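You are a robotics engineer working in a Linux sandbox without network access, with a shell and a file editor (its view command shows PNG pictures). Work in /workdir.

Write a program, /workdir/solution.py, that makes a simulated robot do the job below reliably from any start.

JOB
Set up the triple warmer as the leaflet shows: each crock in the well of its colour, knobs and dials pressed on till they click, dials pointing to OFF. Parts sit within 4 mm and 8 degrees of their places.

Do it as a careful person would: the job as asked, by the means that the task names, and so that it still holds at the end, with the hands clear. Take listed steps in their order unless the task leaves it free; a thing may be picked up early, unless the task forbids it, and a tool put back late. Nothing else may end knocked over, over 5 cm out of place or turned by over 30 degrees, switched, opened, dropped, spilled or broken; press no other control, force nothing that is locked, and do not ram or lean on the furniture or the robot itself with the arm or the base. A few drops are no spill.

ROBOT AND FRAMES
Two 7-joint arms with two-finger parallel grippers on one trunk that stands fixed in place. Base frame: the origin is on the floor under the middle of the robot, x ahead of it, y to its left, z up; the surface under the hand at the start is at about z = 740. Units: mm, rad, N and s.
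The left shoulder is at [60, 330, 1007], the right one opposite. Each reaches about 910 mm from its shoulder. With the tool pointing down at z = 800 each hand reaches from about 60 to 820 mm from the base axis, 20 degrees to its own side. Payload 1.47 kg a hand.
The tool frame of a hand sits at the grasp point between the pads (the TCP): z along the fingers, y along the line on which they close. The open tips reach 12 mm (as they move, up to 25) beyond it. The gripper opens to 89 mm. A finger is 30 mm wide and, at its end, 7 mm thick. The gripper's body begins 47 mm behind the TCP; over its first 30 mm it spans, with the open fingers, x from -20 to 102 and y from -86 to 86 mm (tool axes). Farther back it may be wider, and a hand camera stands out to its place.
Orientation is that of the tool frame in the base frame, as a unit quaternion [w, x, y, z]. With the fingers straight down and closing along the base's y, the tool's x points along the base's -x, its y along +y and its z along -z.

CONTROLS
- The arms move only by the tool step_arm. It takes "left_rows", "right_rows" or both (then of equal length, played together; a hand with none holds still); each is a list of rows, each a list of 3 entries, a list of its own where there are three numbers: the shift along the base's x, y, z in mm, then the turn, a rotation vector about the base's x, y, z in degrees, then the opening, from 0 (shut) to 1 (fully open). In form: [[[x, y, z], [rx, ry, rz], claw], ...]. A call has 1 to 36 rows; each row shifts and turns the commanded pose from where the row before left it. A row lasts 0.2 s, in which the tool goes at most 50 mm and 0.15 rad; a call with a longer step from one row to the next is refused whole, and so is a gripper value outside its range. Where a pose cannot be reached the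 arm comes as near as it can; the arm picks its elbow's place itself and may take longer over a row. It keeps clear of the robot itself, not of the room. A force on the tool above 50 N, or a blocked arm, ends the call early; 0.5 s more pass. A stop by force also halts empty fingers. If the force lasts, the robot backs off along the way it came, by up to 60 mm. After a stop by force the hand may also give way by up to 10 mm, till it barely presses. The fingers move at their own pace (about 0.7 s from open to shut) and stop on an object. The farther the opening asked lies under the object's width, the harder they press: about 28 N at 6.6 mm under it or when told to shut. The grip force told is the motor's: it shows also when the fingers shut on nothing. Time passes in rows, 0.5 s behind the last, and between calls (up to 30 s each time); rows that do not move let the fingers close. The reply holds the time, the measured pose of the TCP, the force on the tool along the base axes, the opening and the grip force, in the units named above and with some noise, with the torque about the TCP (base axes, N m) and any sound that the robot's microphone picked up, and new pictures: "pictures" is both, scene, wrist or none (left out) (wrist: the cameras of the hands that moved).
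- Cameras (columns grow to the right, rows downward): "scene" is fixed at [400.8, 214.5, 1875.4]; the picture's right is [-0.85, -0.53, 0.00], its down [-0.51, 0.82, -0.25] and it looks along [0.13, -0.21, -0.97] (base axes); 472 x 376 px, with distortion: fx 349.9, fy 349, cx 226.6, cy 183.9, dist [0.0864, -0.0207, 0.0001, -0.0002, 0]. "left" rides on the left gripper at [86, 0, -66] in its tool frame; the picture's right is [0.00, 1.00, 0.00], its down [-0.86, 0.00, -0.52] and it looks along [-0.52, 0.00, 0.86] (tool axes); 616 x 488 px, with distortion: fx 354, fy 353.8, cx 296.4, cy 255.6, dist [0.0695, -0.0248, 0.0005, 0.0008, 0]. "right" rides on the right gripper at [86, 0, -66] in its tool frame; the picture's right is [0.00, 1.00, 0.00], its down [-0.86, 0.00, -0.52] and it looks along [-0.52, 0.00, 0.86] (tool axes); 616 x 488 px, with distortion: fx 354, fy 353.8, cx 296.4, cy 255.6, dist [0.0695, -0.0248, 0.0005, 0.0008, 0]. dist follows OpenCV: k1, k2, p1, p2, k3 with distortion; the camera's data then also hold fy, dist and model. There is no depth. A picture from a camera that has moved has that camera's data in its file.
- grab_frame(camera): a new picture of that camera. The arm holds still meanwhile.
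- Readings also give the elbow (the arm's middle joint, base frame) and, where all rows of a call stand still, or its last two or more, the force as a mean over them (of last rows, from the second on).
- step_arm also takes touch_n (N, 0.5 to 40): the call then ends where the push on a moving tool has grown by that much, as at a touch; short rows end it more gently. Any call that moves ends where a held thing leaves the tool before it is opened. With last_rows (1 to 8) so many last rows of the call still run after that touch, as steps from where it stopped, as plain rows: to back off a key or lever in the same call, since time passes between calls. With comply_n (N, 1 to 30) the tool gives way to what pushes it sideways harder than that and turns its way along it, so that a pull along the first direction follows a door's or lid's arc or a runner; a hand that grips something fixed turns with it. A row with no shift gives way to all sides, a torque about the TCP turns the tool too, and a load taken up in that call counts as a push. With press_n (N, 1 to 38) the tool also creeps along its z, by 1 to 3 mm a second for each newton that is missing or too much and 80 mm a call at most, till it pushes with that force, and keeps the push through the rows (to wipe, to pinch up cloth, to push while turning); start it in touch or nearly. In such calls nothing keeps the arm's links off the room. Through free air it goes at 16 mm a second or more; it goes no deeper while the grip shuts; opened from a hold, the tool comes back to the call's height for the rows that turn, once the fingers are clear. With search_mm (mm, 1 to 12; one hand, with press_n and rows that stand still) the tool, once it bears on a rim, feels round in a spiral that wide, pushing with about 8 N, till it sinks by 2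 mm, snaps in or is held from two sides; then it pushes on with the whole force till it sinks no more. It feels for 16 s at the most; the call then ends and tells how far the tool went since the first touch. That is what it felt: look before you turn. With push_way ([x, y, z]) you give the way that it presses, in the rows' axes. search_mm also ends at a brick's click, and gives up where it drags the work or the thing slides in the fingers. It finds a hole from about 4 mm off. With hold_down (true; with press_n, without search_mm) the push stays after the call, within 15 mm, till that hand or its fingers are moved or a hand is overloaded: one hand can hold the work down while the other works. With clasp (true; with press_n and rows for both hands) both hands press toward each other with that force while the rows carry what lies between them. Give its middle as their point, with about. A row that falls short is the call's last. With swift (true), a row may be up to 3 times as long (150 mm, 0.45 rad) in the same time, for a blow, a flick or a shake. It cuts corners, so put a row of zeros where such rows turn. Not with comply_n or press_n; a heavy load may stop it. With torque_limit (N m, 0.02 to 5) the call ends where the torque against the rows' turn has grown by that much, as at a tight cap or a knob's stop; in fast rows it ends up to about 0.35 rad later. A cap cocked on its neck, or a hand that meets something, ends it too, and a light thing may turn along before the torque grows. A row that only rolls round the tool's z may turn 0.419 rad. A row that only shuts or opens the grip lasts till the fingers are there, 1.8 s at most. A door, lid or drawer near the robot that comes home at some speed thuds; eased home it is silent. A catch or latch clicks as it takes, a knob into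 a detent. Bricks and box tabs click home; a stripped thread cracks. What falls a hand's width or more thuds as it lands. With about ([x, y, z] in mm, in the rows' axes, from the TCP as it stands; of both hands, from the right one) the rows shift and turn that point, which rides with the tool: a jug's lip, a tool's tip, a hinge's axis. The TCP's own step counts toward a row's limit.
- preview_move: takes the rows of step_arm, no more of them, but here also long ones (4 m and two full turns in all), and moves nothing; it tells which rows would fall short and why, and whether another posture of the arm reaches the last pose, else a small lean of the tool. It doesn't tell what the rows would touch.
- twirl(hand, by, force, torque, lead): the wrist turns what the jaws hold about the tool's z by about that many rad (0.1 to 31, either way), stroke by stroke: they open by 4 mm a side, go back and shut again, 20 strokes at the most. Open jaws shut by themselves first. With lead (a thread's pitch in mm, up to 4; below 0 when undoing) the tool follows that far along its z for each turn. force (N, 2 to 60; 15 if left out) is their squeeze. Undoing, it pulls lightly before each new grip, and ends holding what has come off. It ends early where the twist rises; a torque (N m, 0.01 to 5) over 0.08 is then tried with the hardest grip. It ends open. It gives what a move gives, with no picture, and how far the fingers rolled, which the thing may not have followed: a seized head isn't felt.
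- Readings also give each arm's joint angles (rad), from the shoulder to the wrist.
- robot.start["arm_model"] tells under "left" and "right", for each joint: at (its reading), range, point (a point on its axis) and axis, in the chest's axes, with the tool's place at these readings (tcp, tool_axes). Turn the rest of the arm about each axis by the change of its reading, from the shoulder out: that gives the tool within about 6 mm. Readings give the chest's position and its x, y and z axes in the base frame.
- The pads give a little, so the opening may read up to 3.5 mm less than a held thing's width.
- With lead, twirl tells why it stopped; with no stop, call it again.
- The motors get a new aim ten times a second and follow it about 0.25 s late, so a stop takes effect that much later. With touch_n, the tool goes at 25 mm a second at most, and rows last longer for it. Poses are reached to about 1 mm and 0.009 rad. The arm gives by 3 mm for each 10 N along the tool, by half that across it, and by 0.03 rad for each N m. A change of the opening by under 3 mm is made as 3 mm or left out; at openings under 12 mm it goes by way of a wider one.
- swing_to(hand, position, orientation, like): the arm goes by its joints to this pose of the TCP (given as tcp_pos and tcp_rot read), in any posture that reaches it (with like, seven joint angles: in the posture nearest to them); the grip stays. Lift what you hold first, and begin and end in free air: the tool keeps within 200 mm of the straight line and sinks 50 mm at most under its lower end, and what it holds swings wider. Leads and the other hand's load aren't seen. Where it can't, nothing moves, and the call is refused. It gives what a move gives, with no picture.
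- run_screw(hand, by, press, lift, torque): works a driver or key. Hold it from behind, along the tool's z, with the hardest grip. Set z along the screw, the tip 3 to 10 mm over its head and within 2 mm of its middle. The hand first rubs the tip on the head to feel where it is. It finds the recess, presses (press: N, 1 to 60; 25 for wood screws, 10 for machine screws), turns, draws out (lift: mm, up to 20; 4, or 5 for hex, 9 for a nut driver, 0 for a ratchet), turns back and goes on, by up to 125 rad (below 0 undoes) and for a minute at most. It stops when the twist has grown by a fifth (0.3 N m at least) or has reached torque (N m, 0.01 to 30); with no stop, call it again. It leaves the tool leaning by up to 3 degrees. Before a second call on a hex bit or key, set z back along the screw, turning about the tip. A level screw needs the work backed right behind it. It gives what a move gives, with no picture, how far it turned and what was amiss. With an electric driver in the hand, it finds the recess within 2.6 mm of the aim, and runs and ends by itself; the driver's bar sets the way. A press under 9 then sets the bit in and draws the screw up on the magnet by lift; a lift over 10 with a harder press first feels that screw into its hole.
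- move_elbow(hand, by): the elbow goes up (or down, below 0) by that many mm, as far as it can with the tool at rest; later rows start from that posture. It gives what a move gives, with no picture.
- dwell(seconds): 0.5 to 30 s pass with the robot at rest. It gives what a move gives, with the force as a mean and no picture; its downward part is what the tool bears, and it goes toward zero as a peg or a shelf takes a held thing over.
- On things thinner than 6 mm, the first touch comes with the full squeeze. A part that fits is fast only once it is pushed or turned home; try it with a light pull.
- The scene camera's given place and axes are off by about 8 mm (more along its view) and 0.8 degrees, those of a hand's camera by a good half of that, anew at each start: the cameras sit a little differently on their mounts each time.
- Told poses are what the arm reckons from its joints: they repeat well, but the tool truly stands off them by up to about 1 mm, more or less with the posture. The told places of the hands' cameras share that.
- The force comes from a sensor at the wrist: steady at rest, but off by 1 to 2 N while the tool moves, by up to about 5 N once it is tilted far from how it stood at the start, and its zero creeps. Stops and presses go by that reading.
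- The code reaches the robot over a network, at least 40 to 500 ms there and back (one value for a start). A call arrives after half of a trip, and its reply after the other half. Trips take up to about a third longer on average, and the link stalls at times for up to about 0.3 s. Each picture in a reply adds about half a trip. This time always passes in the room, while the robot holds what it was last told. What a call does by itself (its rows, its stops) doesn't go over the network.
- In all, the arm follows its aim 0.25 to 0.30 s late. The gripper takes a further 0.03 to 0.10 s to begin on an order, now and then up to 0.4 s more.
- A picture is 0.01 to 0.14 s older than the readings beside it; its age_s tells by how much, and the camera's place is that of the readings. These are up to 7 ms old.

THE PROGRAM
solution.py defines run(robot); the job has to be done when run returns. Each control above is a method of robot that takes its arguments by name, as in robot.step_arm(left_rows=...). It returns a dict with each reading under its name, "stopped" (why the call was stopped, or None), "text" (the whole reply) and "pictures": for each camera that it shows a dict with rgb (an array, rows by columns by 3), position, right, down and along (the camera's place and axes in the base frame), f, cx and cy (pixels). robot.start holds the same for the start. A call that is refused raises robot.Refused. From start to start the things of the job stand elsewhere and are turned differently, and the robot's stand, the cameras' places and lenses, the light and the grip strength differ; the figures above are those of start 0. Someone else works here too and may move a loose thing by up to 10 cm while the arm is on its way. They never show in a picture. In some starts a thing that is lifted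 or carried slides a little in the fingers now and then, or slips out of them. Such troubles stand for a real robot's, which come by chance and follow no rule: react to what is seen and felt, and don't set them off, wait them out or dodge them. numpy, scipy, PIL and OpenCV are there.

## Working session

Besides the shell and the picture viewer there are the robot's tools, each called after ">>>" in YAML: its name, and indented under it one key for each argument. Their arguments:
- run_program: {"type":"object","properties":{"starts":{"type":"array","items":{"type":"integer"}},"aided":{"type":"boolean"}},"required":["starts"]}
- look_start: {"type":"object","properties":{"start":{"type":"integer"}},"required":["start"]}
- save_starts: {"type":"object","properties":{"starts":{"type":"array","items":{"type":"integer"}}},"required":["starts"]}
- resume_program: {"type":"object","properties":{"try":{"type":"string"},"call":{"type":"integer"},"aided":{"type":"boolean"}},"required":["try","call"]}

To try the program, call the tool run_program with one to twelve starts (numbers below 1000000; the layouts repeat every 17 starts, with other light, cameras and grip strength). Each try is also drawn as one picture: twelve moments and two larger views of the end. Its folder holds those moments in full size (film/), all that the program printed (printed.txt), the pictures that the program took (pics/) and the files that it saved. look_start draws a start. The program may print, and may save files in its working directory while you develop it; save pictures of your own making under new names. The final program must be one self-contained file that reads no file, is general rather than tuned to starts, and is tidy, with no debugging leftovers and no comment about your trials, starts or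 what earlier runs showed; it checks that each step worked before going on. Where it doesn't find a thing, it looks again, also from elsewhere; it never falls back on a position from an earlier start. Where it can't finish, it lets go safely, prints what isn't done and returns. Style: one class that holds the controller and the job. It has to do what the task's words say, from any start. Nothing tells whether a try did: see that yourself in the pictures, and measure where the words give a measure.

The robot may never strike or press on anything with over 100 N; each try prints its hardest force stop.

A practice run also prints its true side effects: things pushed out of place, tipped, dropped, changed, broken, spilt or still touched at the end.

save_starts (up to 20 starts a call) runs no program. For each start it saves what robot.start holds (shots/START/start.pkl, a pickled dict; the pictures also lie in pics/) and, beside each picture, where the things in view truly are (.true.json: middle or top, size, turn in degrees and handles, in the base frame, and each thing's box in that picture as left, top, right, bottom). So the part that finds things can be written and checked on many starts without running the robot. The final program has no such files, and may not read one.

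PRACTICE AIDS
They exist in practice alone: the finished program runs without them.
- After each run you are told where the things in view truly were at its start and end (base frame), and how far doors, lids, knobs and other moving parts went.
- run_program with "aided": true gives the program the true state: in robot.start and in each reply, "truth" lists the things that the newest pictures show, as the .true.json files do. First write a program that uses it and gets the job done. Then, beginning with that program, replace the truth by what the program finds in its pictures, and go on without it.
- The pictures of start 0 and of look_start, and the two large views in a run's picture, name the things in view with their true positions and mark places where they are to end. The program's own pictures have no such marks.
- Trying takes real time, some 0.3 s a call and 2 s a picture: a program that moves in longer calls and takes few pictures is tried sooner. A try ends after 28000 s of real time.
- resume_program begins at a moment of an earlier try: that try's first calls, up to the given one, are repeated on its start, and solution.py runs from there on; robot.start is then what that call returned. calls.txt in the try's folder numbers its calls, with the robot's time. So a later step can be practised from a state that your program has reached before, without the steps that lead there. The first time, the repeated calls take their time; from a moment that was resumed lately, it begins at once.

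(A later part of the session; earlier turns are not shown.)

```bash
cd /workdir && cat src/f_plan.py; cat dev/tail.py; cat dev/an.py
```

```text
# ---------------------------------------------------------------------------------------------
# Grips and seats
# ---------------------------------------------------------------------------------------------

# Where a part can be gripped, the best site first: a frame whose y is the line of closing, and the width there.
GRIP_SITES = {
    "rest": [(shift(z=72), 54), (shift(z=15), 30), (shift(z=44) @ turn("z", 90), 6)],
    "dial": [(shift(z=11), 31), (shift(z=7), 31), (shift(z=9) @ turn("x", 90), 18)],
    "crock": [(shift(0, 43.5, 64), 16), (shift(0, -43.5, 64), 16)],
    "lid": [(shift(z=23.5), 12.8)],
    "knob": [(shift(z=22.5), 30), (shift(z=5.5), 20.8), (shift(z=13.5) @ turn("x", 90), 27)],
    "cup": [(shift(z=48), 34), (shift(z=31), 34), (shift(z=31) @ turn("x", 90), 62)]}
SPINS = turn("z", np.arange(0, 360, 15.0))
NUDGES = shift(*np.vstack([[0, 0, 0], spot(SPINS[::4], 2.5)]).T)
STEEPEST_TOOL, MOST_EFFORT = 81, 14.0

# Per kind, in the leaflet's order: what carries it, its foot's x and z there, and how far it slides in.
SEATING = {"rest": ("deck", SLOT_X, -20, 22), "dial": ("deck", SHAFT_X, 0, 12), "crock": ("deck", WELL_X, -46, 46),
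           "lid": ("crock", 0, 68, 7), "knob": ("lid", 0, 14, 14), "cup": ("deck", POCKET[0], -25, 25)}
PRESSED_ON = ("dial", "knob")
LEVEL = {"rest": 1.5, "dial": 6, "crock": 2, "lid": 2, "knob": 7, "cup": 4}
RELAY_TILTS = {"rest": [(90,)], "crock": [(0,)], "lid": [(0,)], "dial": [(0, 12), (90, 108)],
               "knob": [(0, 12), (85, 112)], "cup": [(0, 8), (90,)]}


def list_seats():
    """All seats in the order of work; in each step the one farthest from its parts comes first."""
    seats = []
    for kind, (base, x, z, entry) in SEATING.items():
        colours = [None] if kind == "cup" else list(STATIONS)[::1 if base != "deck" else -1]
        for colour in colours:
            carrier = next((seat for seat in seats if (seat.kind, seat.colour) == (base, colour)), None)
            y = 0 if carrier else STATIONS.get(colour, POCKET[1])
            seats.append(Record(kind=kind, colour=colour, name=" ".join(filter(None, (colour, kind))), carrier=carrier,
                                offset=shift(x, y, z) @ turn("z", 90 * (kind == "dial")), entry=entry,
                                part=None, hand=None, clicked=False, presses=0, done=False))
    return seats


def suits(part, seat):
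    return part.kind == seat.kind and part.colour in (None, seat.colour)


@functools.cache
def grips_of(kind):
    """Families of grips: tool poses in the part's frame that share a site and a lean about the closing axis."""
    families = []
    nips = [(1.3, 0), (1.2, 13.8), (1.2, -13.8), (3, 12), (3, -12)] * (kind == "rest")
    depth, aside = np.array(list(itertools.product((4, 6, 8.5, 13), (-7, 0, 7))) + nips).T
    costs = (np.maximum(12 - np.minimum(depth, 15 - np.abs(aside)), 0) / 8) ** 2 + 0.01 * np.abs(aside)
    for (rank, (site, width)), lean in itertools.product(enumerate(GRIP_SITES[kind]), range(-180, 180, 10)):
        tools = site @ turn("y", -lean) @ POINT_DOWN @ shift(aside, 0, depth - tip_reach(width))
        balls = gripper_balls(width + 4)
        free = clearance(carry(tools, balls[:, :3]), balls[:, 3], [(np.eye(4), SHAPES[kind].solid)]) > 1.2
        if free.any():
            extra = min((lean / 16) ** 2, abs(lean) / 10) if kind == "crock" else 0.5 * rank ** 2
            families.append(Record(site=site, width=width, lean=lean, tools=tools[free], costs=costs[free] + extra))
    return families


def lift_for(entry):
    """How high a part is lifted before and after it is carried, if it slides so far into its goal."""
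    return 45 + max(entry, 15)


def way_out(tools):
    """The direction nearest to up in which the fingers slide off what they hold."""
    closing = tools[..., :3, 1]
    return unit(UP - closing[..., 2:] * closing)


def lifted(tools, height, way=None):
    return shift(*np.moveaxis(height * (way_out(tools) if way is None else way), -1, 0)) @ tools


def padded_gripper(*openings):
    return np.vstack([finger_balls(opening) for opening in openings] + [GRIPPER_BODY + [0, 0, 0, 5]])


def efforts(hand, tools, lift, balls, floors, obstacles, bound=np.inf, way=None):
    """Cost of coming to each tool pose from above, or along another way.

    It is infinite where the arm can't do it, and where it exceeds the bound.
    """
    tilt, roll = angle_between(tools[..., :3, 2], -UP), np.abs(tools[..., 2, 1])
    costs = np.where((tilt < STEEPEST_TOOL) & (roll < 0.52),
                     0.5 * (tilt / 35) ** 2 + 12 * np.maximum(roll - 0.15, 0), np.inf)
    joints = np.zeros((2,) + costs.shape + (7,))
    for level, height in enumerate((0, lift)):
        live = costs < bound
        joints[level][live], strain = posture(hand, lifted(tools[live], height, way))
        costs[live] += 0.5 * strain
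    costs[np.ptp(joints, axis=0).max(-1) > 0.9] = np.inf
    for solids, heights, wanted in ((floors, [0], 4.5), (obstacles, [0, 0.25 * lift, 0.6 * lift], 9.0)):
        live = costs < bound
        gaps = np.min([clearance(carry(lifted(tools[live], height, way), balls[:, :3]), balls[:, 3], solids, wanted)
                       for height in heights], 0)
        costs[live] += np.where(gaps > 1, 1.5 * (1 - gaps / wanted) ** 2, np.inf)
    live = costs < bound
    gaps = clearance(*arm_balls(hand, joints[:, live]), obstacles).min(0)
    costs[live] += np.where(gaps > 8, (1 - gaps / 30) ** 2, np.inf)
    return np.where(costs < bound, costs, np.inf)


def viewpoints(targets, distance, yaws, tilts, aims):
    """Tool poses from which the camera sees the targets, at an angle aim off the tool's axis."""
    yaw, tilt, aim = np.array(list(itertools.product(yaws, tilts, aims))).T
    back = shift(distance * np.sin(np.radians(aim)), 0, -distance * np.cos(np.radians(aim))) @ shift(*-CAMERA_AT)
    tools = shift(*np.reshape(targets, (-1, 3)).T)[:, None] @ turn("z", yaw) @ turn("y", -tilt) @ POINT_DOWN @ back
    return tools.reshape(-1, 4, 4)


def nearest_hand(place):
    return min(HANDS, key=lambda hand: np.linalg.norm(SHOULDER[hand] - place))


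def parked(hand):
    return shift(330, 330 * SIDE[hand], 1090) @ turn("y", -10) @ POINT_DOWN


def detours(hand, count):
    """Postures picked at random in the free air over the table."""
    x, y, z, yaw = np.random.uniform((380, 50, 970, -45), (540, 380, 1040, 45), (10 * count, 4)).T
    joints, strain = posture(hand, shift(x, y * SIDE[hand], z) @ turn("z", yaw) @ turn("y", -10) @ POINT_DOWN)
    return joints[np.isfinite(strain)][:count]


def raised(hand, joints):
    """Postures above this one: with the tool drawn up to two heights, if that can be, and with the shoulder raised."""
    tool, postures = arm_frames(hand, joints)[2], []
    inward = unit((SHOULDER[hand] - spot(tool)) * [1, 1, 0])
    options = shift(*(np.array([0, 30, 60, 100, 150, -40, -80])[:, None] * inward).T) @ tool
    for rise, level in ((20, 950), (60, 1020)):
        options[:, 2, 3] = max(tool[2, 3] + rise, level)
        drawn_up, strain = posture(hand, options)
        postures += list(drawn_up[np.isfinite(strain)][:1])
    return postures + [joints - [0, 0.4, 0, 0, 0, 0, 0]]


def swing_stops(hand, start, end):
    """Cuts a swing into pieces that stay near their straight lines; gives the joint angles at their ends."""
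    places = spot(arm_frames(hand, np.linspace(start, end, 15))[2])
    stray = np.linalg.norm(places[:, None] - np.linspace(places[0], places[-1], 40), axis=2).min(1).max()
    if stray < 160 and places[:, 2].min() > places[[0, -1], 2].min() - 35:
        return [end]
    middle = (start + end) / 2
    return swing_stops(hand, start, middle) + swing_stops(hand, middle, end)




# ---- development logging
import pickle, time, os, traceback
np.set_printoptions(suppress=True, linewidth=200, precision=1)
_L = open('log.txt', 'w'); _N = [0]
def _p(*a): print(*a, file=_L, flush=True)
def _f(x):
    if isinstance(x, np.ndarray) and x.shape == (4, 4): return '<%s t%.1f h%.0f>' % (' '.join('%.1f' % v for v in x[:3, 3]), min(tilt_of(x), 999), heading(x[:3, 0]))
    if isinstance(x, Record):
        if hasattr(x, 'goal'): return 'push(%s %s %s)' % (x.hand, _f(x.start), _f(x.end))
        if hasattr(x, 'entry'): return x.name
        if hasattr(x, 'pick'): return 'move(%s c%.1f lean%d w%.0f sp%d pick%s put%s)' % (x.hand, x.cost, x.grip.lean, x.grip.width, x.spare, _f(x.pick), _f(x.put))
        if hasattr(x, 'kind'): return x.kind + _f(x.pose) + (' s%.2f' % x.support if hasattr(x, 'support') else '')
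        if hasattr(x, 'eye'): return 'view%d' % x.n
    if isinstance(x, (list, tuple)): return '[' + ' '.join(map(_f, x)) + ']'
    return str(x)[:80]
def _wrap(name, after=None):
    old = getattr(WarmerSetup, name)
    def new(self, *a, **k):
        t = time.process_time()
        try: r = old(self, *a, **k)
        except Setback as e: _p('!!', name, e); raise
        _p('%.0f #%d' % (self.readings['time_s'], _N[0]), name, ' '.join(map(_f, a)), '->', _f(r) if r is not None else '', after(self) if after else '', 'cpu%.1f' % (time.process_time() - t))
        return r
    setattr(WarmerSetup, name, new)
for _n in 'locate plan_seating plan_relay pick_up confirm check_seated press_home find_warmer set_down find_deck_again put_back gets_shut_in comb find_again plan_shove shove'.split(): _wrap(_n)
_loc = WarmerSetup.locate
def _locate(self, part):
    r = _loc(self, part); m = middle_of(part.kind, part.pose)
    ts = [t for t in self.readings.get('truth') or [] if t['name'].split()[-1] == part.kind]
    t = min(ts, key=lambda t: np.linalg.norm(m - t['centre']), default=None)
    if r and t and 4 < max(np.linalg.norm(m - t['centre']), abs(tilt_of(part.pose) - t['tilt']) / 2) and (np.linalg.norm(m - t['centre']) < 25 or len(ts) > 2):
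        _p('WRONG #%d' % _N[0], part.kind, m, 't%.0f' % tilt_of(part.pose), t['centre'], t['tilt'])
    return r
WarmerSetup.locate = _locate
_sits = WarmerSetup.sits_in
def _si(self, seat, views):
    r = _sits(self, seat, views); part = seat.part
    _p('   sits_in', _f(views), r, untwist(inverse(self.seat_pose(seat)) @ part.pose), '%.2f' % support(SHAPES[part.kind].outline, part.pose, views, self.screens(part)))
    return r
WarmerSetup.sits_in = _si
def _held(s):
    p = POINT_DOWN @ s.load.pose
    return 'held %s lean %.1f roll %.1f spin %.1f' % (p[:3, 3].round(1), np.degrees(np.arctan2(p[0, 2], p[2, 2])), np.degrees(np.arcsin(p[1, 2])), heading(p[:3, 0]))
_wrap('see_load', _held)
_wrap('track_deck', lambda s: _f(s.deck) + ' %.2f' % heading(s.deck[:3, 0]))
_wrap('calibrate_camera', lambda s: _f(s.deck) + str({h: untwist(m).round(1) for h, m in s.mount.items() if m is not None}))
_cmd = WarmerSetup.command
def _command(self, control, **k):
    try: r = _cmd(self, control, **k)
    except self.robot.Refused as e: _p('   REFUSED', control, str(e)[:200]); raise
    _N[0] += 1
    h = k.get('hand') or ('left' if 'left_rows' in k else 'right')
    heard = [l for l in r['text'].split('\n') if 'heard' in l]
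    if control != 'grab_frame' and (r['stopped'] or heard or 'press_n' in k):
        _p('   #%d' % _N[0], control, {a: b for a, b in k.items() if a.endswith('_n') or a.endswith('_mm')}, _f(self.tool(h)), 'F', self.force(h), 'op', self.opening(h), (r['stopped'] or '')[:60], heard or '')
    return r
WarmerSetup.command = _command
_look = WarmerSetup.look; _V = [0]; os.makedirs('v', exist_ok=True)
def _lk(self, hand):
    v = _look(self, hand); v.n = _V[0]; _V[0] += 1; p = dict(self.readings['pictures'][hand])
    p['rgb'] = cv2.imencode('.jpg', p['rgb'], [1, 97, cv2.IMWRITE_JPEG_SAMPLING_FACTOR, cv2.IMWRITE_JPEG_SAMPLING_FACTOR_444])[1]
    pickle.dump(dict(pic=p, hand=hand, tool=v.tool, opening=v.opening, mount=self.mount[hand], deck=self.deck, call=_N[0], truth=self.readings.get('truth'),
                     parts=[(q.kind, q.pose, q.lost_at) for q in self.parts], floors=[f[0] for f in self.floors], fixtures=[f[0] for f in self.fixtures],
                     load=self.load and (self.load.part.kind, self.load.pose, self.load.site)), open('v/%03d.pkl' % v.n, 'wb'))
    return v
WarmerSetup.look = _lk
_SOL = dict(mat=MAT_SOLID, board=BOARD_SOLID, holder=RIDGE_SOLID, leaf=LEAFLET_SOLID, wall=WALL_SOLID, sill=SILL_SOLID, table=TABLE[1])
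_att = WarmerSetup.attempt; os.makedirs('s', exist_ok=True)
def _attempt(self, step, *a):
    d = {k: v for k, v in vars(self).items() if k not in ('robot', 'readings', 'lens')}
    for k in ('floors', 'fixtures', 'ridges'): d[k] = [(p, n) for p, f in d[k] for n in _SOL if _SOL[n] is f]
    pickle.dump(d, open('s/%04d.pkl' % _N[0], 'wb'))
    return _att(self, step, *a)
WarmerSetup.attempt = _attempt
def _restore(self, d):
    for k in ('floors', 'fixtures', 'ridges'): d[k] = [(p, _SOL[n]) for p, n in d[k]]
    vars(self).update(d)
_STATE = None
def _resumed(robot):
    w = WarmerSetup(robot); call, d = pickle.loads(_STATE); _restore(w, d); _N[0] = call
    for h in HANDS: w.look(h)
    w.survey = lambda: None; w.seats_all = w.seats
    if any(s.part for s in w.seats): w.fetch_out = lambda part: True
    inst = w.install; w.install = lambda seat: seat.done or inst(seat)
    return w
def _hook(w): w.run()
def run(robot):
    try: _hook(_resumed(robot) if _STATE else WarmerSetup(robot))
    except Exception: traceback.print_exc(file=_L); _L.flush(); raise
    finally: _p('cpu', time.process_time())
# anomalies of runs: python dev/an.py 018
import sys,glob,re
for f in sorted(glob.glob('/workdir/runs/%s*/log.txt'%sys.argv[1])):
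    out=[]; taps=0; name=''; presses=[]
    for l in open(f):
        m=re.match(r'\d+ #(\d+) plan_seating (\w+)<.*?> (.*?) -> (move\(\w+ c(\S+))?',l)
        if m:
            if taps>1: out.append('%s:%dtaps'%(name,taps))
            taps=0; name='#%s %s'%(m[1],m[3].replace(' ','-'))
            if m[5] and float(m[5])>4: out.append('%s:cost%s'%(name,m[5]))
        if "'touch_n': 4}" in l: taps+=1
        m=re.match(r'\d+ #(\d+) plan_relay (\w+)<\S+ \S+ \S+ t(\d+).*?> -> (move\(\w+ c(\S+))?',l)
        if m: out.append('#%s relay(%s t%s c%s)'%(m[1],m[2],m[3],m[5]))
        if l.startswith('!!'): out.append('!'+l[3:].strip())
        if l.startswith('WRONG'): out.append(l.strip())
        if 'REFUSED' in l: out.append('REFUSED')
        if 'thud' in l: out.append('THUD'+l.split()[0])
        if 'Traceback' in l: out.append('CRASH')
        m=re.match(r'\d+ #(\d+) check_seated (.*?) -> False',l)
        if m: out.append('#%s BAD(%s)'%(m[1],m[2]))
        m=re.match(r'\d+ #(\d+) comb (\w+)',l)
        if m: out.append('#%s comb(%s)'%(m[1],m[2]))
        if re.search(r'stopped.*(blocked|above|exceed)',l): out.append('STOP'+l.split()[0])
        if l.startswith('cpu'): out.append('cpu%d'%float(l.split()[1]))
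    if taps>1: out.append('%s:%dtaps'%(name,taps))
    print(f.split('/')[-2],'; '.join(out)[:int(sys.argv[2]) if len(sys.argv)>2 else 900])
```

>>> run_program:
  starts: [68,69,70,72,74,75,76,77,78,79,80,81]
  aided: true

```text
start 68: the program ran to its end; ended at 808 s after 526 calls; force stops 0; side effects: none; picture: runs/026_start68/film.png
truly, at the start (base frame, mm): triple warmer middle [650.0, -117.0, 780.0], turned -91.0 degrees; small red crock middle [612.0, 185.0, 787.0], turned -93.0 degrees; small lid middle [465.0, -503.0, 764.0], turned 25.0 degrees; lid rest middle [485.0, 17.0, 792.0], turned -90.0 degrees; small cream crock middle [813.0, 241.0, 783.0], turned -118.0 degrees; small lid middle [605.0, -392.0, 764.0], turned -90.0 degrees; lid rest middle [485.0, -68.0, 792.0], turned -90.0 degrees; small green crock middle [496.0, 341.0, 787.0], turned -28.0 degrees; small lid middle [762.0, -460.0, 764.0], turned 74.0 degrees; lid rest middle [485.0, -153.0, 792.0], turned -90.0 degrees; spoon cup middle [426.0, -296.0, 771.0], turned -13.0 degrees; lid knob middle [647.0, -601.0, 753.0], turned -158.0 degrees; grey dial middle [415.0, 94.0, 749.0], turned -77.0 degrees; lid knob middle [591.0, -603.0, 753.0], turned 102.0 degrees; grey dial middle [594.0, 347.0, 759.0], turned -176.0 degrees; lid knob middle [685.0, -338.0, 763.0], turned 10.0 degrees
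truly, at the end (base frame, mm): triple warmer middle [650.0, -117.0, 780.0], turned -91.0 degrees; small red crock middle [667.0, 3.0, 799.0], turned -43.0 degrees; small lid middle [659.0, -238.0, 844.0], turned -65.0 degrees; lid rest middle [735.0, 0.0, 830.0], turned -91.0 degrees; small cream crock middle [663.0, -118.0, 799.0], turned -119.0 degrees; small lid middle [666.0, 2.0, 844.0], turned -133.0 degrees; lid rest middle [731.0, -120.0, 830.0], turned -91.0 degrees; small green crock middle [659.0, -238.0, 799.0], turned -166.0 degrees; small lid middle [661.0, -117.0, 844.0], turned 61.0 degrees; lid rest middle [728.0, -239.0, 830.0], turned -91.0 degrees; spoon cup middle [587.0, -175.0, 814.0], turned 14.0 degrees; lid knob middle [661.0, -117.0, 858.0], turned 125.0 degrees; grey dial middle [578.0, -235.0, 817.0], turned -92.0 degrees; lid knob middle [659.0, -238.0, 858.0], turned 149.0 degrees; grey dial middle [584.0, 5.0, 817.0], turned -92.0 degrees; lid knob middle [666.0, 2.0, 858.0], turned -47.0 degrees
Setback: the fingers didn't close on the lid as they should
Setback: the lid isn't where it was
The warmer is set up.

start 69: the program ran to its end; ended at 798 s after 543 calls; force stops 0; side effects: none; picture: runs/026_start69/film.png
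truly, at the start (base frame, mm): triple warmer middle [505.0, -8.0, 780.0], turned -90.0 degrees; small red crock middle [454.0, 270.0, 787.0], turned -91.0 degrees; small lid middle [395.0, -455.0, 763.0], turned -44.0 degrees; lid rest middle [335.0, 117.0, 792.0], turned -90.0 degrees; small cream crock middle [601.0, 409.0, 787.0], turned -170.0 degrees; small lid middle [491.0, -277.0, 764.0], turned -85.0 degrees; lid rest middle [335.0, 32.0, 792.0], turned -90.0 degrees; small green crock middle [317.0, 351.0, 787.0], turned 26.0 degrees; small lid middle [606.0, -387.0, 764.0], turned -113.0 degrees; lid rest middle [335.0, -53.0, 792.0], turned -90.0 degrees; spoon cup middle [368.0, -132.0, 781.0], turned 38.0 degrees; lid knob middle [378.0, -298.0, 763.0], turned 71.0 degrees; grey dial middle [310.0, 240.0, 759.0], turned -62.0 degrees; lid knob middle [555.0, -482.0, 753.0], turned 146.0 degrees; grey dial middle [381.0, 472.0, 749.0], turned 144.0 degrees; lid knob middle [380.0, -246.0, 763.0], turned -40.0 degrees
truly, at the end (base frame, mm): triple warmer middle [505.0, -8.0, 780.0], turned -90.0 degrees; small red crock middle [517.0, 113.0, 799.0], turned -42.0 degrees; small lid middle [518.0, -127.0, 844.0], turned -43.0 degrees; lid rest middle [586.0, 112.0, 830.0], turned -90.0 degrees; small cream crock middle [518.0, -8.0, 799.0], turned -93.0 degrees; small lid middle [517.0, 114.0, 844.0], turned 41.0 degrees; lid rest middle [584.0, -8.0, 831.0], turned -90.0 degrees; small green crock middle [519.0, -127.0, 799.0], turned 163.0 degrees; small lid middle [517.0, -7.0, 844.0], turned 35.0 degrees; lid rest middle [586.0, -128.0, 830.0], turned -90.0 degrees; spoon cup middle [443.0, -68.0, 814.0], turned 178.0 degrees; lid knob middle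 [517.0, -7.0, 858.0], turned 1.0 degrees; grey dial middle [436.0, -128.0, 817.0], turned -90.0 degrees; lid knob middle [518.0, -127.0, 858.0], turned -119.0 degrees; grey dial middle [436.0, 112.0, 817.0], turned -89.0 degrees; lid knob middle [517.0, 114.0, 858.0], turned -11.0 degrees
Setback: the fingers didn't close on the lid as they should
Setback: the lid isn't where it was
The warmer is set up.

start 70: the program ran to its end; ended at 892 s after 585 calls; force stops 0; side effects: none; picture: runs/026_start70/film.png
truly, at the start (base frame, mm): triple warmer middle [605.0, -58.0, 780.0], turned -90.0 degrees; small red crock middle [405.0, 210.0, 787.0], turned -66.0 degrees; small lid middle [383.0, -455.0, 764.0], turned 147.0 degrees; lid rest middle [435.0, 67.0, 792.0], turned -90.0 degrees; small cream crock middle [747.0, 342.0, 783.0], turned 12.0 degrees; small lid middle [534.0, -316.0, 764.0], turned 84.0 degrees; lid rest middle [435.0, -18.0, 792.0], turned -90.0 degrees; small green crock middle [428.0, 431.0, 783.0], turned 10.0 degrees; small lid middle [627.0, -545.0, 760.0], turned 123.0 degrees; lid rest middle [435.0, -103.0, 792.0], turned -90.0 degrees; spoon cup middle [422.0, -283.0, 766.0], turned -180.0 degrees; lid knob middle [391.0, -301.0, 763.0], turned 91.0 degrees; grey dial middle [500.0, 341.0, 759.0], turned -104.0 degrees; lid knob middle [752.0, -436.0, 753.0], turned -101.0 degrees; grey dial middle [678.0, 433.0, 756.0], turned 51.0 degrees; lid knob middle [701.0, -353.0, 763.0], turned 176.0 degrees
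truly, at the end (base frame, mm): triple warmer middle [605.0, -58.0, 780.0], turned -90.0 degrees; small red crock middle [618.0, 62.0, 799.0], turned 40.0 degrees; small lid middle [617.0, -58.0, 844.0], turned -74.0 degrees; lid rest middle [686.0, 62.0, 830.0], turned -90.0 degrees; small cream crock middle [618.0, -57.0, 799.0], turned -31.0 degrees; small lid middle [617.0, 61.0, 844.0], turned -163.0 degrees; lid rest middle [687.0, -58.0, 830.0], turned -90.0 degrees; small green crock middle [618.0, -178.0, 799.0], turned -115.0 degrees; small lid middle [618.0, -178.0, 844.0], turned 42.0 degrees; lid rest middle [687.0, -178.0, 830.0], turned -90.0 degrees; spoon cup middle [543.0, -118.0, 814.0], turned 159.0 degrees; lid knob middle [617.0, -58.0, 858.0], turned -151.0 degrees; grey dial middle [536.0, -58.0, 817.0], turned -93.0 degrees; lid knob middle [618.0, -178.0, 858.0], turned -134.0 degrees; grey dial middle [536.0, 62.0, 817.0], turned -90.0 degrees; lid knob middle [617.0, 61.0, 858.0], turned 154.0 degrees
The warmer is set up.

start 72: the program ran to its end; ended at 845 s after 537 calls; force stops 0; side effects: none; picture: runs/026_start72/film.png
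truly, at the start (base frame, mm): triple warmer middle [655.0, 92.0, 780.0], turned -90.0 degrees; small red crock middle [605.0, 377.0, 787.0], turned -90.0 degrees; small lid middle [545.0, -368.0, 764.0], turned -85.0 degrees; lid rest middle [468.0, 214.0, 792.0], turned -89.0 degrees; small cream crock middle [786.0, 477.0, 785.0], turned -28.0 degrees; small lid middle [615.0, -175.0, 764.0], turned -160.0 degrees; lid rest middle [469.0, 129.0, 792.0], turned -89.0 degrees; small green crock middle [501.0, 572.0, 783.0], turned 27.0 degrees; small lid middle [745.0, -285.0, 764.0], turned -3.0 degrees; lid rest middle [470.0, 44.0, 792.0], turned -89.0 degrees; spoon cup middle [455.0, -268.0, 781.0], turned -115.0 degrees; lid knob middle [474.0, -159.0, 763.0], turned 142.0 degrees; grey dial middle [650.0, 572.0, 749.0], turned 4.0 degrees; lid knob middle [420.0, -379.0, 753.0], turned 156.0 degrees; grey dial middle [758.0, 350.0, 759.0], turned 143.0 degrees; lid knob middle [789.0, -24.0, 753.0], turned 2.0 degrees
truly, at the end (base frame, mm): triple warmer middle [655.0, 92.0, 780.0], turned -90.0 degrees; small red crock middle [667.0, 212.0, 799.0], turned -85.0 degrees; small lid middle [668.0, -28.0, 844.0], turned -137.0 degrees; lid rest middle [736.0, 212.0, 830.0], turned -91.0 degrees; small cream crock middle [667.0, 92.0, 799.0], turned 7.0 degrees; small lid middle [665.0, 212.0, 844.0], turned -88.0 degrees; lid rest middle [736.0, 93.0, 830.0], turned -90.0 degrees; small green crock middle [668.0, -28.0, 799.0], turned -102.0 degrees; small lid middle [666.0, 92.0, 844.0], turned -27.0 degrees; lid rest middle [737.0, -28.0, 830.0], turned -90.0 degrees; spoon cup middle [594.0, 32.0, 814.0], turned -171.0 degrees; lid knob middle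 [665.0, 212.0, 858.0], turned -57.0 degrees; grey dial middle [586.0, 212.0, 817.0], turned -89.0 degrees; lid knob middle [668.0, -28.0, 858.0], turned 57.0 degrees; grey dial middle [586.0, 92.0, 817.0], turned -90.0 degrees; lid knob middle [666.0, 92.0, 858.0], turned -158.0 degrees
The warmer is set up.

start 74: the program ran to its end; ended at 1047 s after 609 calls; force stops 0; side effects: none; picture: runs/026_start74/film.png
truly, at the start (base frame, mm): triple warmer middle [664.0, -4.0, 780.0], turned -94.0 degrees; small red crock middle [774.0, 309.0, 784.0], turned 100.0 degrees; small lid middle [530.0, -512.0, 754.0], turned -29.0 degrees; lid rest middle [491.0, 114.0, 792.0], turned -91.0 degrees; small cream crock middle [702.0, 507.0, 783.0], turned -23.0 degrees; small lid middle [493.0, -297.0, 764.0], turned 24.0 degrees; lid rest middle [490.0, 29.0, 792.0], turned -91.0 degrees; small green crock middle [480.0, 404.0, 787.0], turned -90.0 degrees; small lid middle [760.0, -447.0, 763.0], turned 13.0 degrees; lid rest middle [489.0, -56.0, 792.0], turned -91.0 degrees; spoon cup middle [397.0, -204.0, 756.0], turned -35.0 degrees; lid knob middle [784.0, -327.0, 753.0], turned 60.0 degrees; grey dial middle [449.0, 233.0, 757.0], turned -149.0 degrees; lid knob middle [666.0, -296.0, 763.0], turned 92.0 degrees; grey dial middle [498.0, 491.0, 749.0], turned -118.0 degrees; lid knob middle [752.0, -257.0, 763.0], turned -82.0 degrees
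truly, at the end (base frame, mm): triple warmer middle [664.0, -4.0, 780.0], turned -94.0 degrees; small red crock middle [684.0, 116.0, 799.0], turned 134.0 degrees; small lid middle [669.0, -125.0, 844.0], turned 65.0 degrees; lid rest middle [753.0, 111.0, 830.0], turned -94.0 degrees; small cream crock middle [675.0, -5.0, 799.0], turned -114.0 degrees; small lid middle [684.0, 116.0, 844.0], turned 33.0 degrees; lid rest middle [745.0, -9.0, 830.0], turned -94.0 degrees; small green crock middle [669.0, -125.0, 799.0], turned -33.0 degrees; small lid middle [675.0, -5.0, 844.0], turned 74.0 degrees; lid rest middle [735.0, -128.0, 831.0], turned -94.0 degrees; spoon cup middle [597.0, -59.0, 814.0], turned 78.0 degrees; lid knob middle [669.0, -125.0, 858.0], turned 112.0 degrees; grey dial middle [587.0, -119.0, 817.0], turned -95.0 degrees; lid knob middle [675.0, -5.0, 858.0], turned 39.0 degrees; grey dial middle [603.0, 121.0, 817.0], turned -93.0 degrees; lid knob middle [684.0, 116.0, 858.0], turned -3.0 degrees
Setback: the lid slipped out of the fingers
The warmer is set up.

start 75: the program ran to its end; ended at 918 s after 598 calls; force stops 0; side effects: none; picture: runs/026_start75/film.png
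truly, at the start (base frame, mm): triple warmer middle [608.0, -103.0, 780.0], turned -90.0 degrees; small red crock middle [555.0, 177.0, 787.0], turned -90.0 degrees; small lid middle [432.0, -531.0, 764.0], turned -72.0 degrees; lid rest middle [435.0, 17.0, 792.0], turned -90.0 degrees; small cream crock middle [699.0, 282.0, 787.0], turned 134.0 degrees; small lid middle [503.0, -380.0, 764.0], turned -86.0 degrees; lid rest middle [435.0, -68.0, 792.0], turned -90.0 degrees; small green crock middle [447.0, 376.0, 783.0], turned 114.0 degrees; small lid middle [621.0, -382.0, 764.0], turned -99.0 degrees; lid rest middle [435.0, -153.0, 792.0], turned -90.0 degrees; spoon cup middle [538.0, -523.0, 781.0], turned -43.0 degrees; lid knob middle [574.0, -636.0, 753.0], turned 141.0 degrees; grey dial middle [557.0, 380.0, 749.0], turned -3.0 degrees; lid knob middle [366.0, -331.0, 753.0], turned 57.0 degrees; grey dial middle [566.0, 330.0, 759.0], turned -111.0 degrees; lid knob middle [642.0, -595.0, 753.0], turned -17.0 degrees
truly, at the end (base frame, mm): triple warmer middle [608.0, -103.0, 780.0], turned -90.0 degrees; small red crock middle [621.0, 16.0, 799.0], turned 58.0 degrees; small lid middle [618.0, -223.0, 844.0], turned -1.0 degrees; lid rest middle [690.0, 16.0, 830.0], turned -90.0 degrees; small cream crock middle [620.0, -104.0, 799.0], turned 106.0 degrees; small lid middle [620.0, -105.0, 844.0], turned -10.0 degrees; lid rest middle [689.0, -104.0, 830.0], turned -90.0 degrees; small green crock middle [619.0, -223.0, 799.0], turned 5.0 degrees; small lid middle [621.0, 15.0, 844.0], turned -144.0 degrees; lid rest middle [688.0, -224.0, 830.0], turned -91.0 degrees; spoon cup middle [545.0, -162.0, 814.0], turned 66.0 degrees; lid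 knob middle [618.0, -223.0, 858.0], turned -31.0 degrees; grey dial middle [540.0, 17.0, 817.0], turned -89.0 degrees; lid knob middle [621.0, 15.0, 858.0], turned -158.0 degrees; grey dial middle [539.0, -103.0, 817.0], turned -91.0 degrees; lid knob middle [620.0, -105.0, 858.0], turned 151.0 degrees
Setback: the dial has moved
Setback: the dial isn't where it was
The warmer is set up.

start 76: the program ran to its end; ended at 1077 s after 526 calls; force stops 0; side effects: none; picture: runs/026_start76/film.png
truly, at the start (base frame, mm): triple warmer middle [625.0, 96.0, 780.0], turned -84.0 degrees; small red crock middle [565.0, 380.0, 787.0], turned -91.0 degrees; small lid middle [526.0, -362.0, 763.0], turned -60.0 degrees; lid rest middle [438.0, 208.0, 792.0], turned -90.0 degrees; small cream crock middle [695.0, 499.0, 787.0], turned -100.0 degrees; small lid middle [470.0, -186.0, 764.0], turned -142.0 degrees; lid rest middle [438.0, 123.0, 792.0], turned -90.0 degrees; small green crock middle [412.0, 477.0, 787.0], turned -125.0 degrees; small lid middle [726.0, -332.0, 762.0], turned -145.0 degrees; lid rest middle [438.0, 38.0, 792.0], turned -90.0 degrees; spoon cup middle [376.0, 110.0, 771.0], turned 125.0 degrees; lid knob middle [734.0, -191.0, 753.0], turned 29.0 degrees; grey dial middle [574.0, 477.0, 759.0], turned 96.0 degrees; lid knob middle [367.0, -129.0, 753.0], turned 165.0 degrees; grey dial middle [386.0, 307.0, 749.0], turned -138.0 degrees; lid knob middle [621.0, -389.0, 753.0], turned 105.0 degrees
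truly, at the end (base frame, mm): triple warmer middle [625.0, 96.0, 780.0], turned -84.0 degrees; small red crock middle [624.0, 217.0, 799.0], turned -93.0 degrees; small lid middle [651.0, -21.0, 844.0], turned 70.0 degrees; lid rest middle [693.0, 225.0, 830.0], turned -84.0 degrees; small cream crock middle [637.0, 98.0, 799.0], turned -83.0 degrees; small lid middle [623.0, 216.0, 844.0], turned -82.0 degrees; lid rest middle [706.0, 106.0, 830.0], turned -84.0 degrees; small green crock middle [652.0, -21.0, 799.0], turned 18.0 degrees; small lid middle [636.0, 98.0, 844.0], turned -97.0 degrees; lid rest middle [720.0, -14.0, 830.0], turned -84.0 degrees; spoon cup middle [570.0, 31.0, 814.0], turned -165.0 degrees; lid knob middle [623.0, 216.0, 858.0], turned 23.0 degrees; grey dial middle [557.0, 89.0, 817.0], turned -82.0 degrees; lid knob middle [636.0, 98.0, 858.0], turned 179.0 degrees; grey dial middle [570.0, -31.0, 817.0], turned -84.0 degrees; lid knob middle [651.0, -21.0, 858.0], turned -139.0 degrees
Setback: the crock isn't where it was
The warmer is set up.

start 77: the program ran to its end; ended at 865 s after 533 calls; force stops 0; side effects: none; picture: runs/026_start77/film.png
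truly, at the start (base frame, mm): triple warmer middle [605.0, -90.0, 780.0], turned -89.0 degrees; small red crock middle [555.0, 177.0, 787.0], turned -90.0 degrees; small lid middle [416.0, -559.0, 763.0], turned -62.0 degrees; lid rest middle [435.0, 17.0, 792.0], turned -90.0 degrees; small cream crock middle [692.0, 310.0, 787.0], turned 60.0 degrees; small lid middle [578.0, -383.0, 764.0], turned -161.0 degrees; lid rest middle [435.0, -68.0, 792.0], turned -90.0 degrees; small green crock middle [407.0, 324.0, 787.0], turned 68.0 degrees; small lid middle [611.0, -612.0, 754.0], turned 116.0 degrees; lid rest middle [435.0, -153.0, 792.0], turned -90.0 degrees; spoon cup middle [398.0, -315.0, 771.0], turned 39.0 degrees; lid knob middle [408.0, -380.0, 763.0], turned 28.0 degrees; grey dial middle [374.0, 173.0, 754.0], turned 59.0 degrees; lid knob middle [488.0, -408.0, 763.0], turned -159.0 degrees; grey dial middle [568.0, 323.0, 759.0], turned -3.0 degrees; lid knob middle [741.0, -334.0, 753.0], turned 63.0 degrees
truly, at the end (base frame, mm): triple warmer middle [605.0, -90.0, 780.0], turned -89.0 degrees; small red crock middle [614.0, 29.0, 799.0], turned 28.0 degrees; small lid middle [617.0, -91.0, 844.0], turned -134.0 degrees; lid rest middle [682.0, 31.0, 831.0], turned -88.0 degrees; small cream crock middle [617.0, -91.0, 799.0], turned 37.0 degrees; small lid middle [614.0, 29.0, 844.0], turned 150.0 degrees; lid rest middle [684.0, -88.0, 831.0], turned -89.0 degrees; small green crock middle [622.0, -210.0, 799.0], turned -68.0 degrees; small lid middle [622.0, -209.0, 844.0], turned 37.0 degrees; lid rest middle [689.0, -209.0, 830.0], turned -89.0 degrees; spoon cup middle [545.0, -152.0, 814.0], turned 21.0 degrees; lid knob middle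 [622.0, -209.0, 858.0], turned -6.0 degrees; grey dial middle [536.0, -92.0, 817.0], turned -89.0 degrees; lid knob middle [617.0, -91.0, 858.0], turned -13.0 degrees; grey dial middle [533.0, 28.0, 817.0], turned -91.0 degrees; lid knob middle [614.0, 29.0, 858.0], turned 123.0 degrees
The warmer is set up.

start 78: the program ran to its end; ended at 1083 s after 602 calls; force stops 0; side effects: none; picture: runs/026_start78/film.png
truly, at the start (base frame, mm): triple warmer middle [619.0, 46.0, 780.0], turned -88.0 degrees; small red crock middle [535.0, 319.0, 787.0], turned -89.0 degrees; small lid middle [405.0, -287.0, 764.0], turned 140.0 degrees; lid rest middle [435.0, 167.0, 792.0], turned -90.0 degrees; small cream crock middle [663.0, 503.0, 785.0], turned 32.0 degrees; small lid middle [555.0, -242.0, 764.0], turned -90.0 degrees; lid rest middle [435.0, 82.0, 792.0], turned -90.0 degrees; small green crock middle [381.0, 355.0, 787.0], turned -142.0 degrees; small lid middle [760.0, -336.0, 759.0], turned -43.0 degrees; lid rest middle [435.0, -3.0, 792.0], turned -90.0 degrees; spoon cup middle [459.0, -183.0, 767.0], turned -178.0 degrees; lid knob middle [651.0, -380.0, 763.0], turned 150.0 degrees; grey dial middle [445.0, 245.0, 756.0], turned -164.0 degrees; lid knob middle [596.0, -422.0, 753.0], turned -79.0 degrees; grey dial middle [639.0, 336.0, 759.0], turned -166.0 degrees; lid knob middle [706.0, -215.0, 763.0], turned 30.0 degrees
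truly, at the end (base frame, mm): triple warmer middle [619.0, 46.0, 780.0], turned -88.0 degrees; small red crock middle [627.0, 167.0, 799.0], turned -5.0 degrees; small lid middle [626.0, 167.0, 844.0], turned 160.0 degrees; lid rest middle [697.0, 168.0, 830.0], turned -88.0 degrees; small cream crock middle [632.0, 45.0, 799.0], turned -44.0 degrees; small lid middle [632.0, 45.0, 844.0], turned -145.0 degrees; lid rest middle [700.0, 47.0, 830.0], turned -88.0 degrees; small green crock middle [635.0, -74.0, 799.0], turned 4.0 degrees; small lid middle [634.0, -74.0, 844.0], turned -106.0 degrees; lid rest middle [704.0, -72.0, 830.0], turned -88.0 degrees; spoon cup middle [559.0, -16.0, 814.0], turned 145.0 degrees; lid knob middle [632.0, 45.0, 858.0], turned 114.0 degrees; grey dial middle [546.0, 163.0, 817.0], turned -88.0 degrees; lid knob middle [634.0, -74.0, 858.0], turned -77.0 degrees; grey dial middle [553.0, -76.0, 817.0], turned -88.0 degrees; lid knob middle [626.0, 167.0, 858.0], turned -11.0 degrees
Setback: the rest slipped out of the fingers
Setback: the fingers didn't close on the lid as they should
Setback: the lid isn't where it was
The warmer is set up.

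start 79: the program ran to its end; ended at 904 s after 553 calls; force stops 0; side effects: none; picture: runs/026_start79/film.png
truly, at the start (base frame, mm): triple warmer middle [605.0, 42.0, 780.0], turned -90.0 degrees; small red crock middle [395.0, 469.0, 787.0], turned 124.0 degrees; small lid middle [450.0, -438.0, 760.0], turned 73.0 degrees; lid rest middle [435.0, 167.0, 792.0], turned -90.0 degrees; small cream crock middle [654.0, 471.0, 787.0], turned 9.0 degrees; small lid middle [582.0, -251.0, 764.0], turned 116.0 degrees; lid rest middle [435.0, 82.0, 792.0], turned -90.0 degrees; small green crock middle [385.0, 306.0, 787.0], turned -151.0 degrees; small lid middle [655.0, -412.0, 763.0], turned 126.0 degrees; lid rest middle [435.0, -3.0, 792.0], turned -90.0 degrees; spoon cup middle [363.0, 28.0, 771.0], turned 24.0 degrees; lid knob middle [540.0, -341.0, 763.0], turned -103.0 degrees; grey dial middle [541.0, 530.0, 749.0], turned 62.0 degrees; lid knob middle [366.0, -163.0, 754.0], turned -50.0 degrees; grey dial middle [738.0, 199.0, 749.0], turned -25.0 degrees; lid knob middle [746.0, -308.0, 753.0], turned 134.0 degrees
truly, at the end (base frame, mm): triple warmer middle [605.0, 42.0, 780.0], turned -90.0 degrees; small red crock middle [617.0, 163.0, 799.0], turned -48.0 degrees; small lid middle [618.0, -81.0, 844.0], turned -38.0 degrees; lid rest middle [686.0, 161.0, 830.0], turned -90.0 degrees; small cream crock middle [619.0, 42.0, 799.0], turned -31.0 degrees; small lid middle [616.0, 164.0, 844.0], turned -136.0 degrees; lid rest middle [686.0, 42.0, 830.0], turned -90.0 degrees; small green crock middle [618.0, -79.0, 799.0], turned 1.0 degrees; small lid middle [618.0, 42.0, 844.0], turned -105.0 degrees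; lid rest middle [686.0, -78.0, 830.0], turned -90.0 degrees; spoon cup middle [542.0, -17.0, 814.0], turned 14.0 degrees; lid knob middle [618.0, -81.0, 858.0], turned 57.0 degrees; grey dial middle [536.0, 162.0, 817.0], turned -91.0 degrees; lid knob middle [616.0, 164.0, 858.0], turned 4.0 degrees; grey dial middle [536.0, -78.0, 817.0], turned -90.0 degrees; lid knob middle [618.0, 42.0, 858.0], turned 161.0 degrees
The warmer is set up.

start 80: the program ran to its end; ended at 967 s after 573 calls; force stops 0; side effects: none; picture: runs/026_start80/film.png
truly, at the start (base frame, mm): triple warmer middle [705.0, 42.0, 780.0], turned -90.0 degrees; small red crock middle [636.0, 317.0, 787.0], turned -88.0 degrees; small lid middle [528.0, -387.0, 764.0], turned -93.0 degrees; lid rest middle [525.0, 144.0, 792.0], turned -93.0 degrees; small cream crock middle [824.0, 346.0, 784.0], turned -75.0 degrees; small lid middle [639.0, -251.0, 764.0], turned -93.0 degrees; lid rest middle [521.0, 60.0, 792.0], turned -93.0 degrees; small green crock middle [484.0, 415.0, 787.0], turned 28.0 degrees; small lid middle [760.0, -407.0, 764.0], turned 72.0 degrees; lid rest middle [517.0, -25.0, 792.0], turned -93.0 degrees; spoon cup middle [617.0, -399.0, 781.0], turned 129.0 degrees; lid knob middle [746.0, -307.0, 763.0], turned 34.0 degrees; grey dial middle [629.0, 517.0, 749.0], turned 23.0 degrees; lid knob middle [860.0, -215.0, 753.0], turned -137.0 degrees; grey dial middle [492.0, 313.0, 759.0], turned -149.0 degrees; lid knob middle [753.0, -194.0, 763.0], turned -16.0 degrees
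truly, at the end (base frame, mm): triple warmer middle [705.0, 42.0, 780.0], turned -90.0 degrees; small red crock middle [718.0, 162.0, 799.0], turned -33.0 degrees; small lid middle [715.0, -79.0, 844.0], turned 21.0 degrees; lid rest middle [787.0, 163.0, 830.0], turned -90.0 degrees; small cream crock middle [718.0, 41.0, 799.0], turned -65.0 degrees; small lid middle [717.0, 162.0, 844.0], turned -126.0 degrees; lid rest middle [786.0, 43.0, 830.0], turned 90.0 degrees; small green crock middle [717.0, -79.0, 799.0], turned -117.0 degrees; small lid middle [717.0, 41.0, 844.0], turned 141.0 degrees; lid rest middle [786.0, -78.0, 830.0], turned -90.0 degrees; spoon cup middle [643.0, -17.0, 814.0], turned 77.0 degrees; lid knob middle [715.0, -79.0, 858.0], turned 56.0 degrees; grey dial middle [636.0, 162.0, 817.0], turned -90.0 degrees; lid knob middle [717.0, 41.0, 858.0], turned -121.0 degrees; grey dial middle [636.0, 42.0, 817.0], turned -91.0 degrees; lid knob middle [717.0, 162.0, 858.0], turned -42.0 degrees
Setback: the fingers didn't close on the dial as they should
Setback: the dial isn't where it was
The warmer is set up.

start 81: the program ran to its end; ended at 1055 s after 587 calls; force stops 0; side effects: none; picture: runs/026_start81/film.png
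truly, at the start (base frame, mm): triple warmer middle [505.0, -8.0, 780.0], turned -90.0 degrees; small red crock middle [463.0, 277.0, 787.0], turned -90.0 degrees; small lid middle [328.0, -389.0, 764.0], turned -173.0 degrees; lid rest middle [322.0, 105.0, 792.0], turned -91.0 degrees; small cream crock middle [560.0, 414.0, 787.0], turned 83.0 degrees; small lid middle [464.0, -521.0, 759.0], turned -175.0 degrees; lid rest middle [320.0, 20.0, 792.0], turned -91.0 degrees; small green crock middle [341.0, 359.0, 787.0], turned 87.0 degrees; small lid middle [653.0, -454.0, 760.0], turned -117.0 degrees; lid rest middle [319.0, -65.0, 792.0], turned -91.0 degrees; spoon cup middle [283.0, -181.0, 781.0], turned -127.0 degrees; lid knob middle [425.0, -360.0, 763.0], turned 125.0 degrees; grey dial middle [557.0, 281.0, 759.0], turned 33.0 degrees; lid knob middle [442.0, -296.0, 763.0], turned -121.0 degrees; grey dial middle [431.0, 461.0, 749.0], turned 40.0 degrees; lid knob middle [522.0, -257.0, 763.0], turned -30.0 degrees
truly, at the end (base frame, mm): triple warmer middle [505.0, -8.0, 780.0], turned -90.0 degrees; small red crock middle [519.0, 113.0, 799.0], turned -45.0 degrees; small lid middle [519.0, 114.0, 844.0], turned -5.0 degrees; lid rest middle [586.0, 111.0, 830.0], turned -90.0 degrees; small cream crock middle [516.0, -8.0, 799.0], turned -28.0 degrees; small lid middle [516.0, -129.0, 844.0], turned -87.0 degrees; lid rest middle [586.0, -8.0, 830.0], turned -90.0 degrees; small green crock middle [517.0, -128.0, 799.0], turned -176.0 degrees; small lid middle [516.0, -8.0, 844.0], turned -145.0 degrees; lid rest middle [586.0, -127.0, 830.0], turned -90.0 degrees; spoon cup middle [443.0, -68.0, 814.0], turned -35.0 degrees; lid knob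 middle [516.0, -129.0, 858.0], turned -147.0 degrees; grey dial middle [435.0, -128.0, 817.0], turned -88.0 degrees; lid knob middle [516.0, -8.0, 858.0], turned -29.0 degrees; grey dial middle [436.0, -8.0, 817.0], turned -92.0 degrees; lid knob middle [519.0, 114.0, 858.0], turned 159.0 degrees
Setback: there is no way to take the dial
Setback: there is no way to take the dial
Setback: there is no way to take the dial
Setback: there is no way to take the dial
Setback: the crock slipped out of the fingers
The warmer is set up.
```

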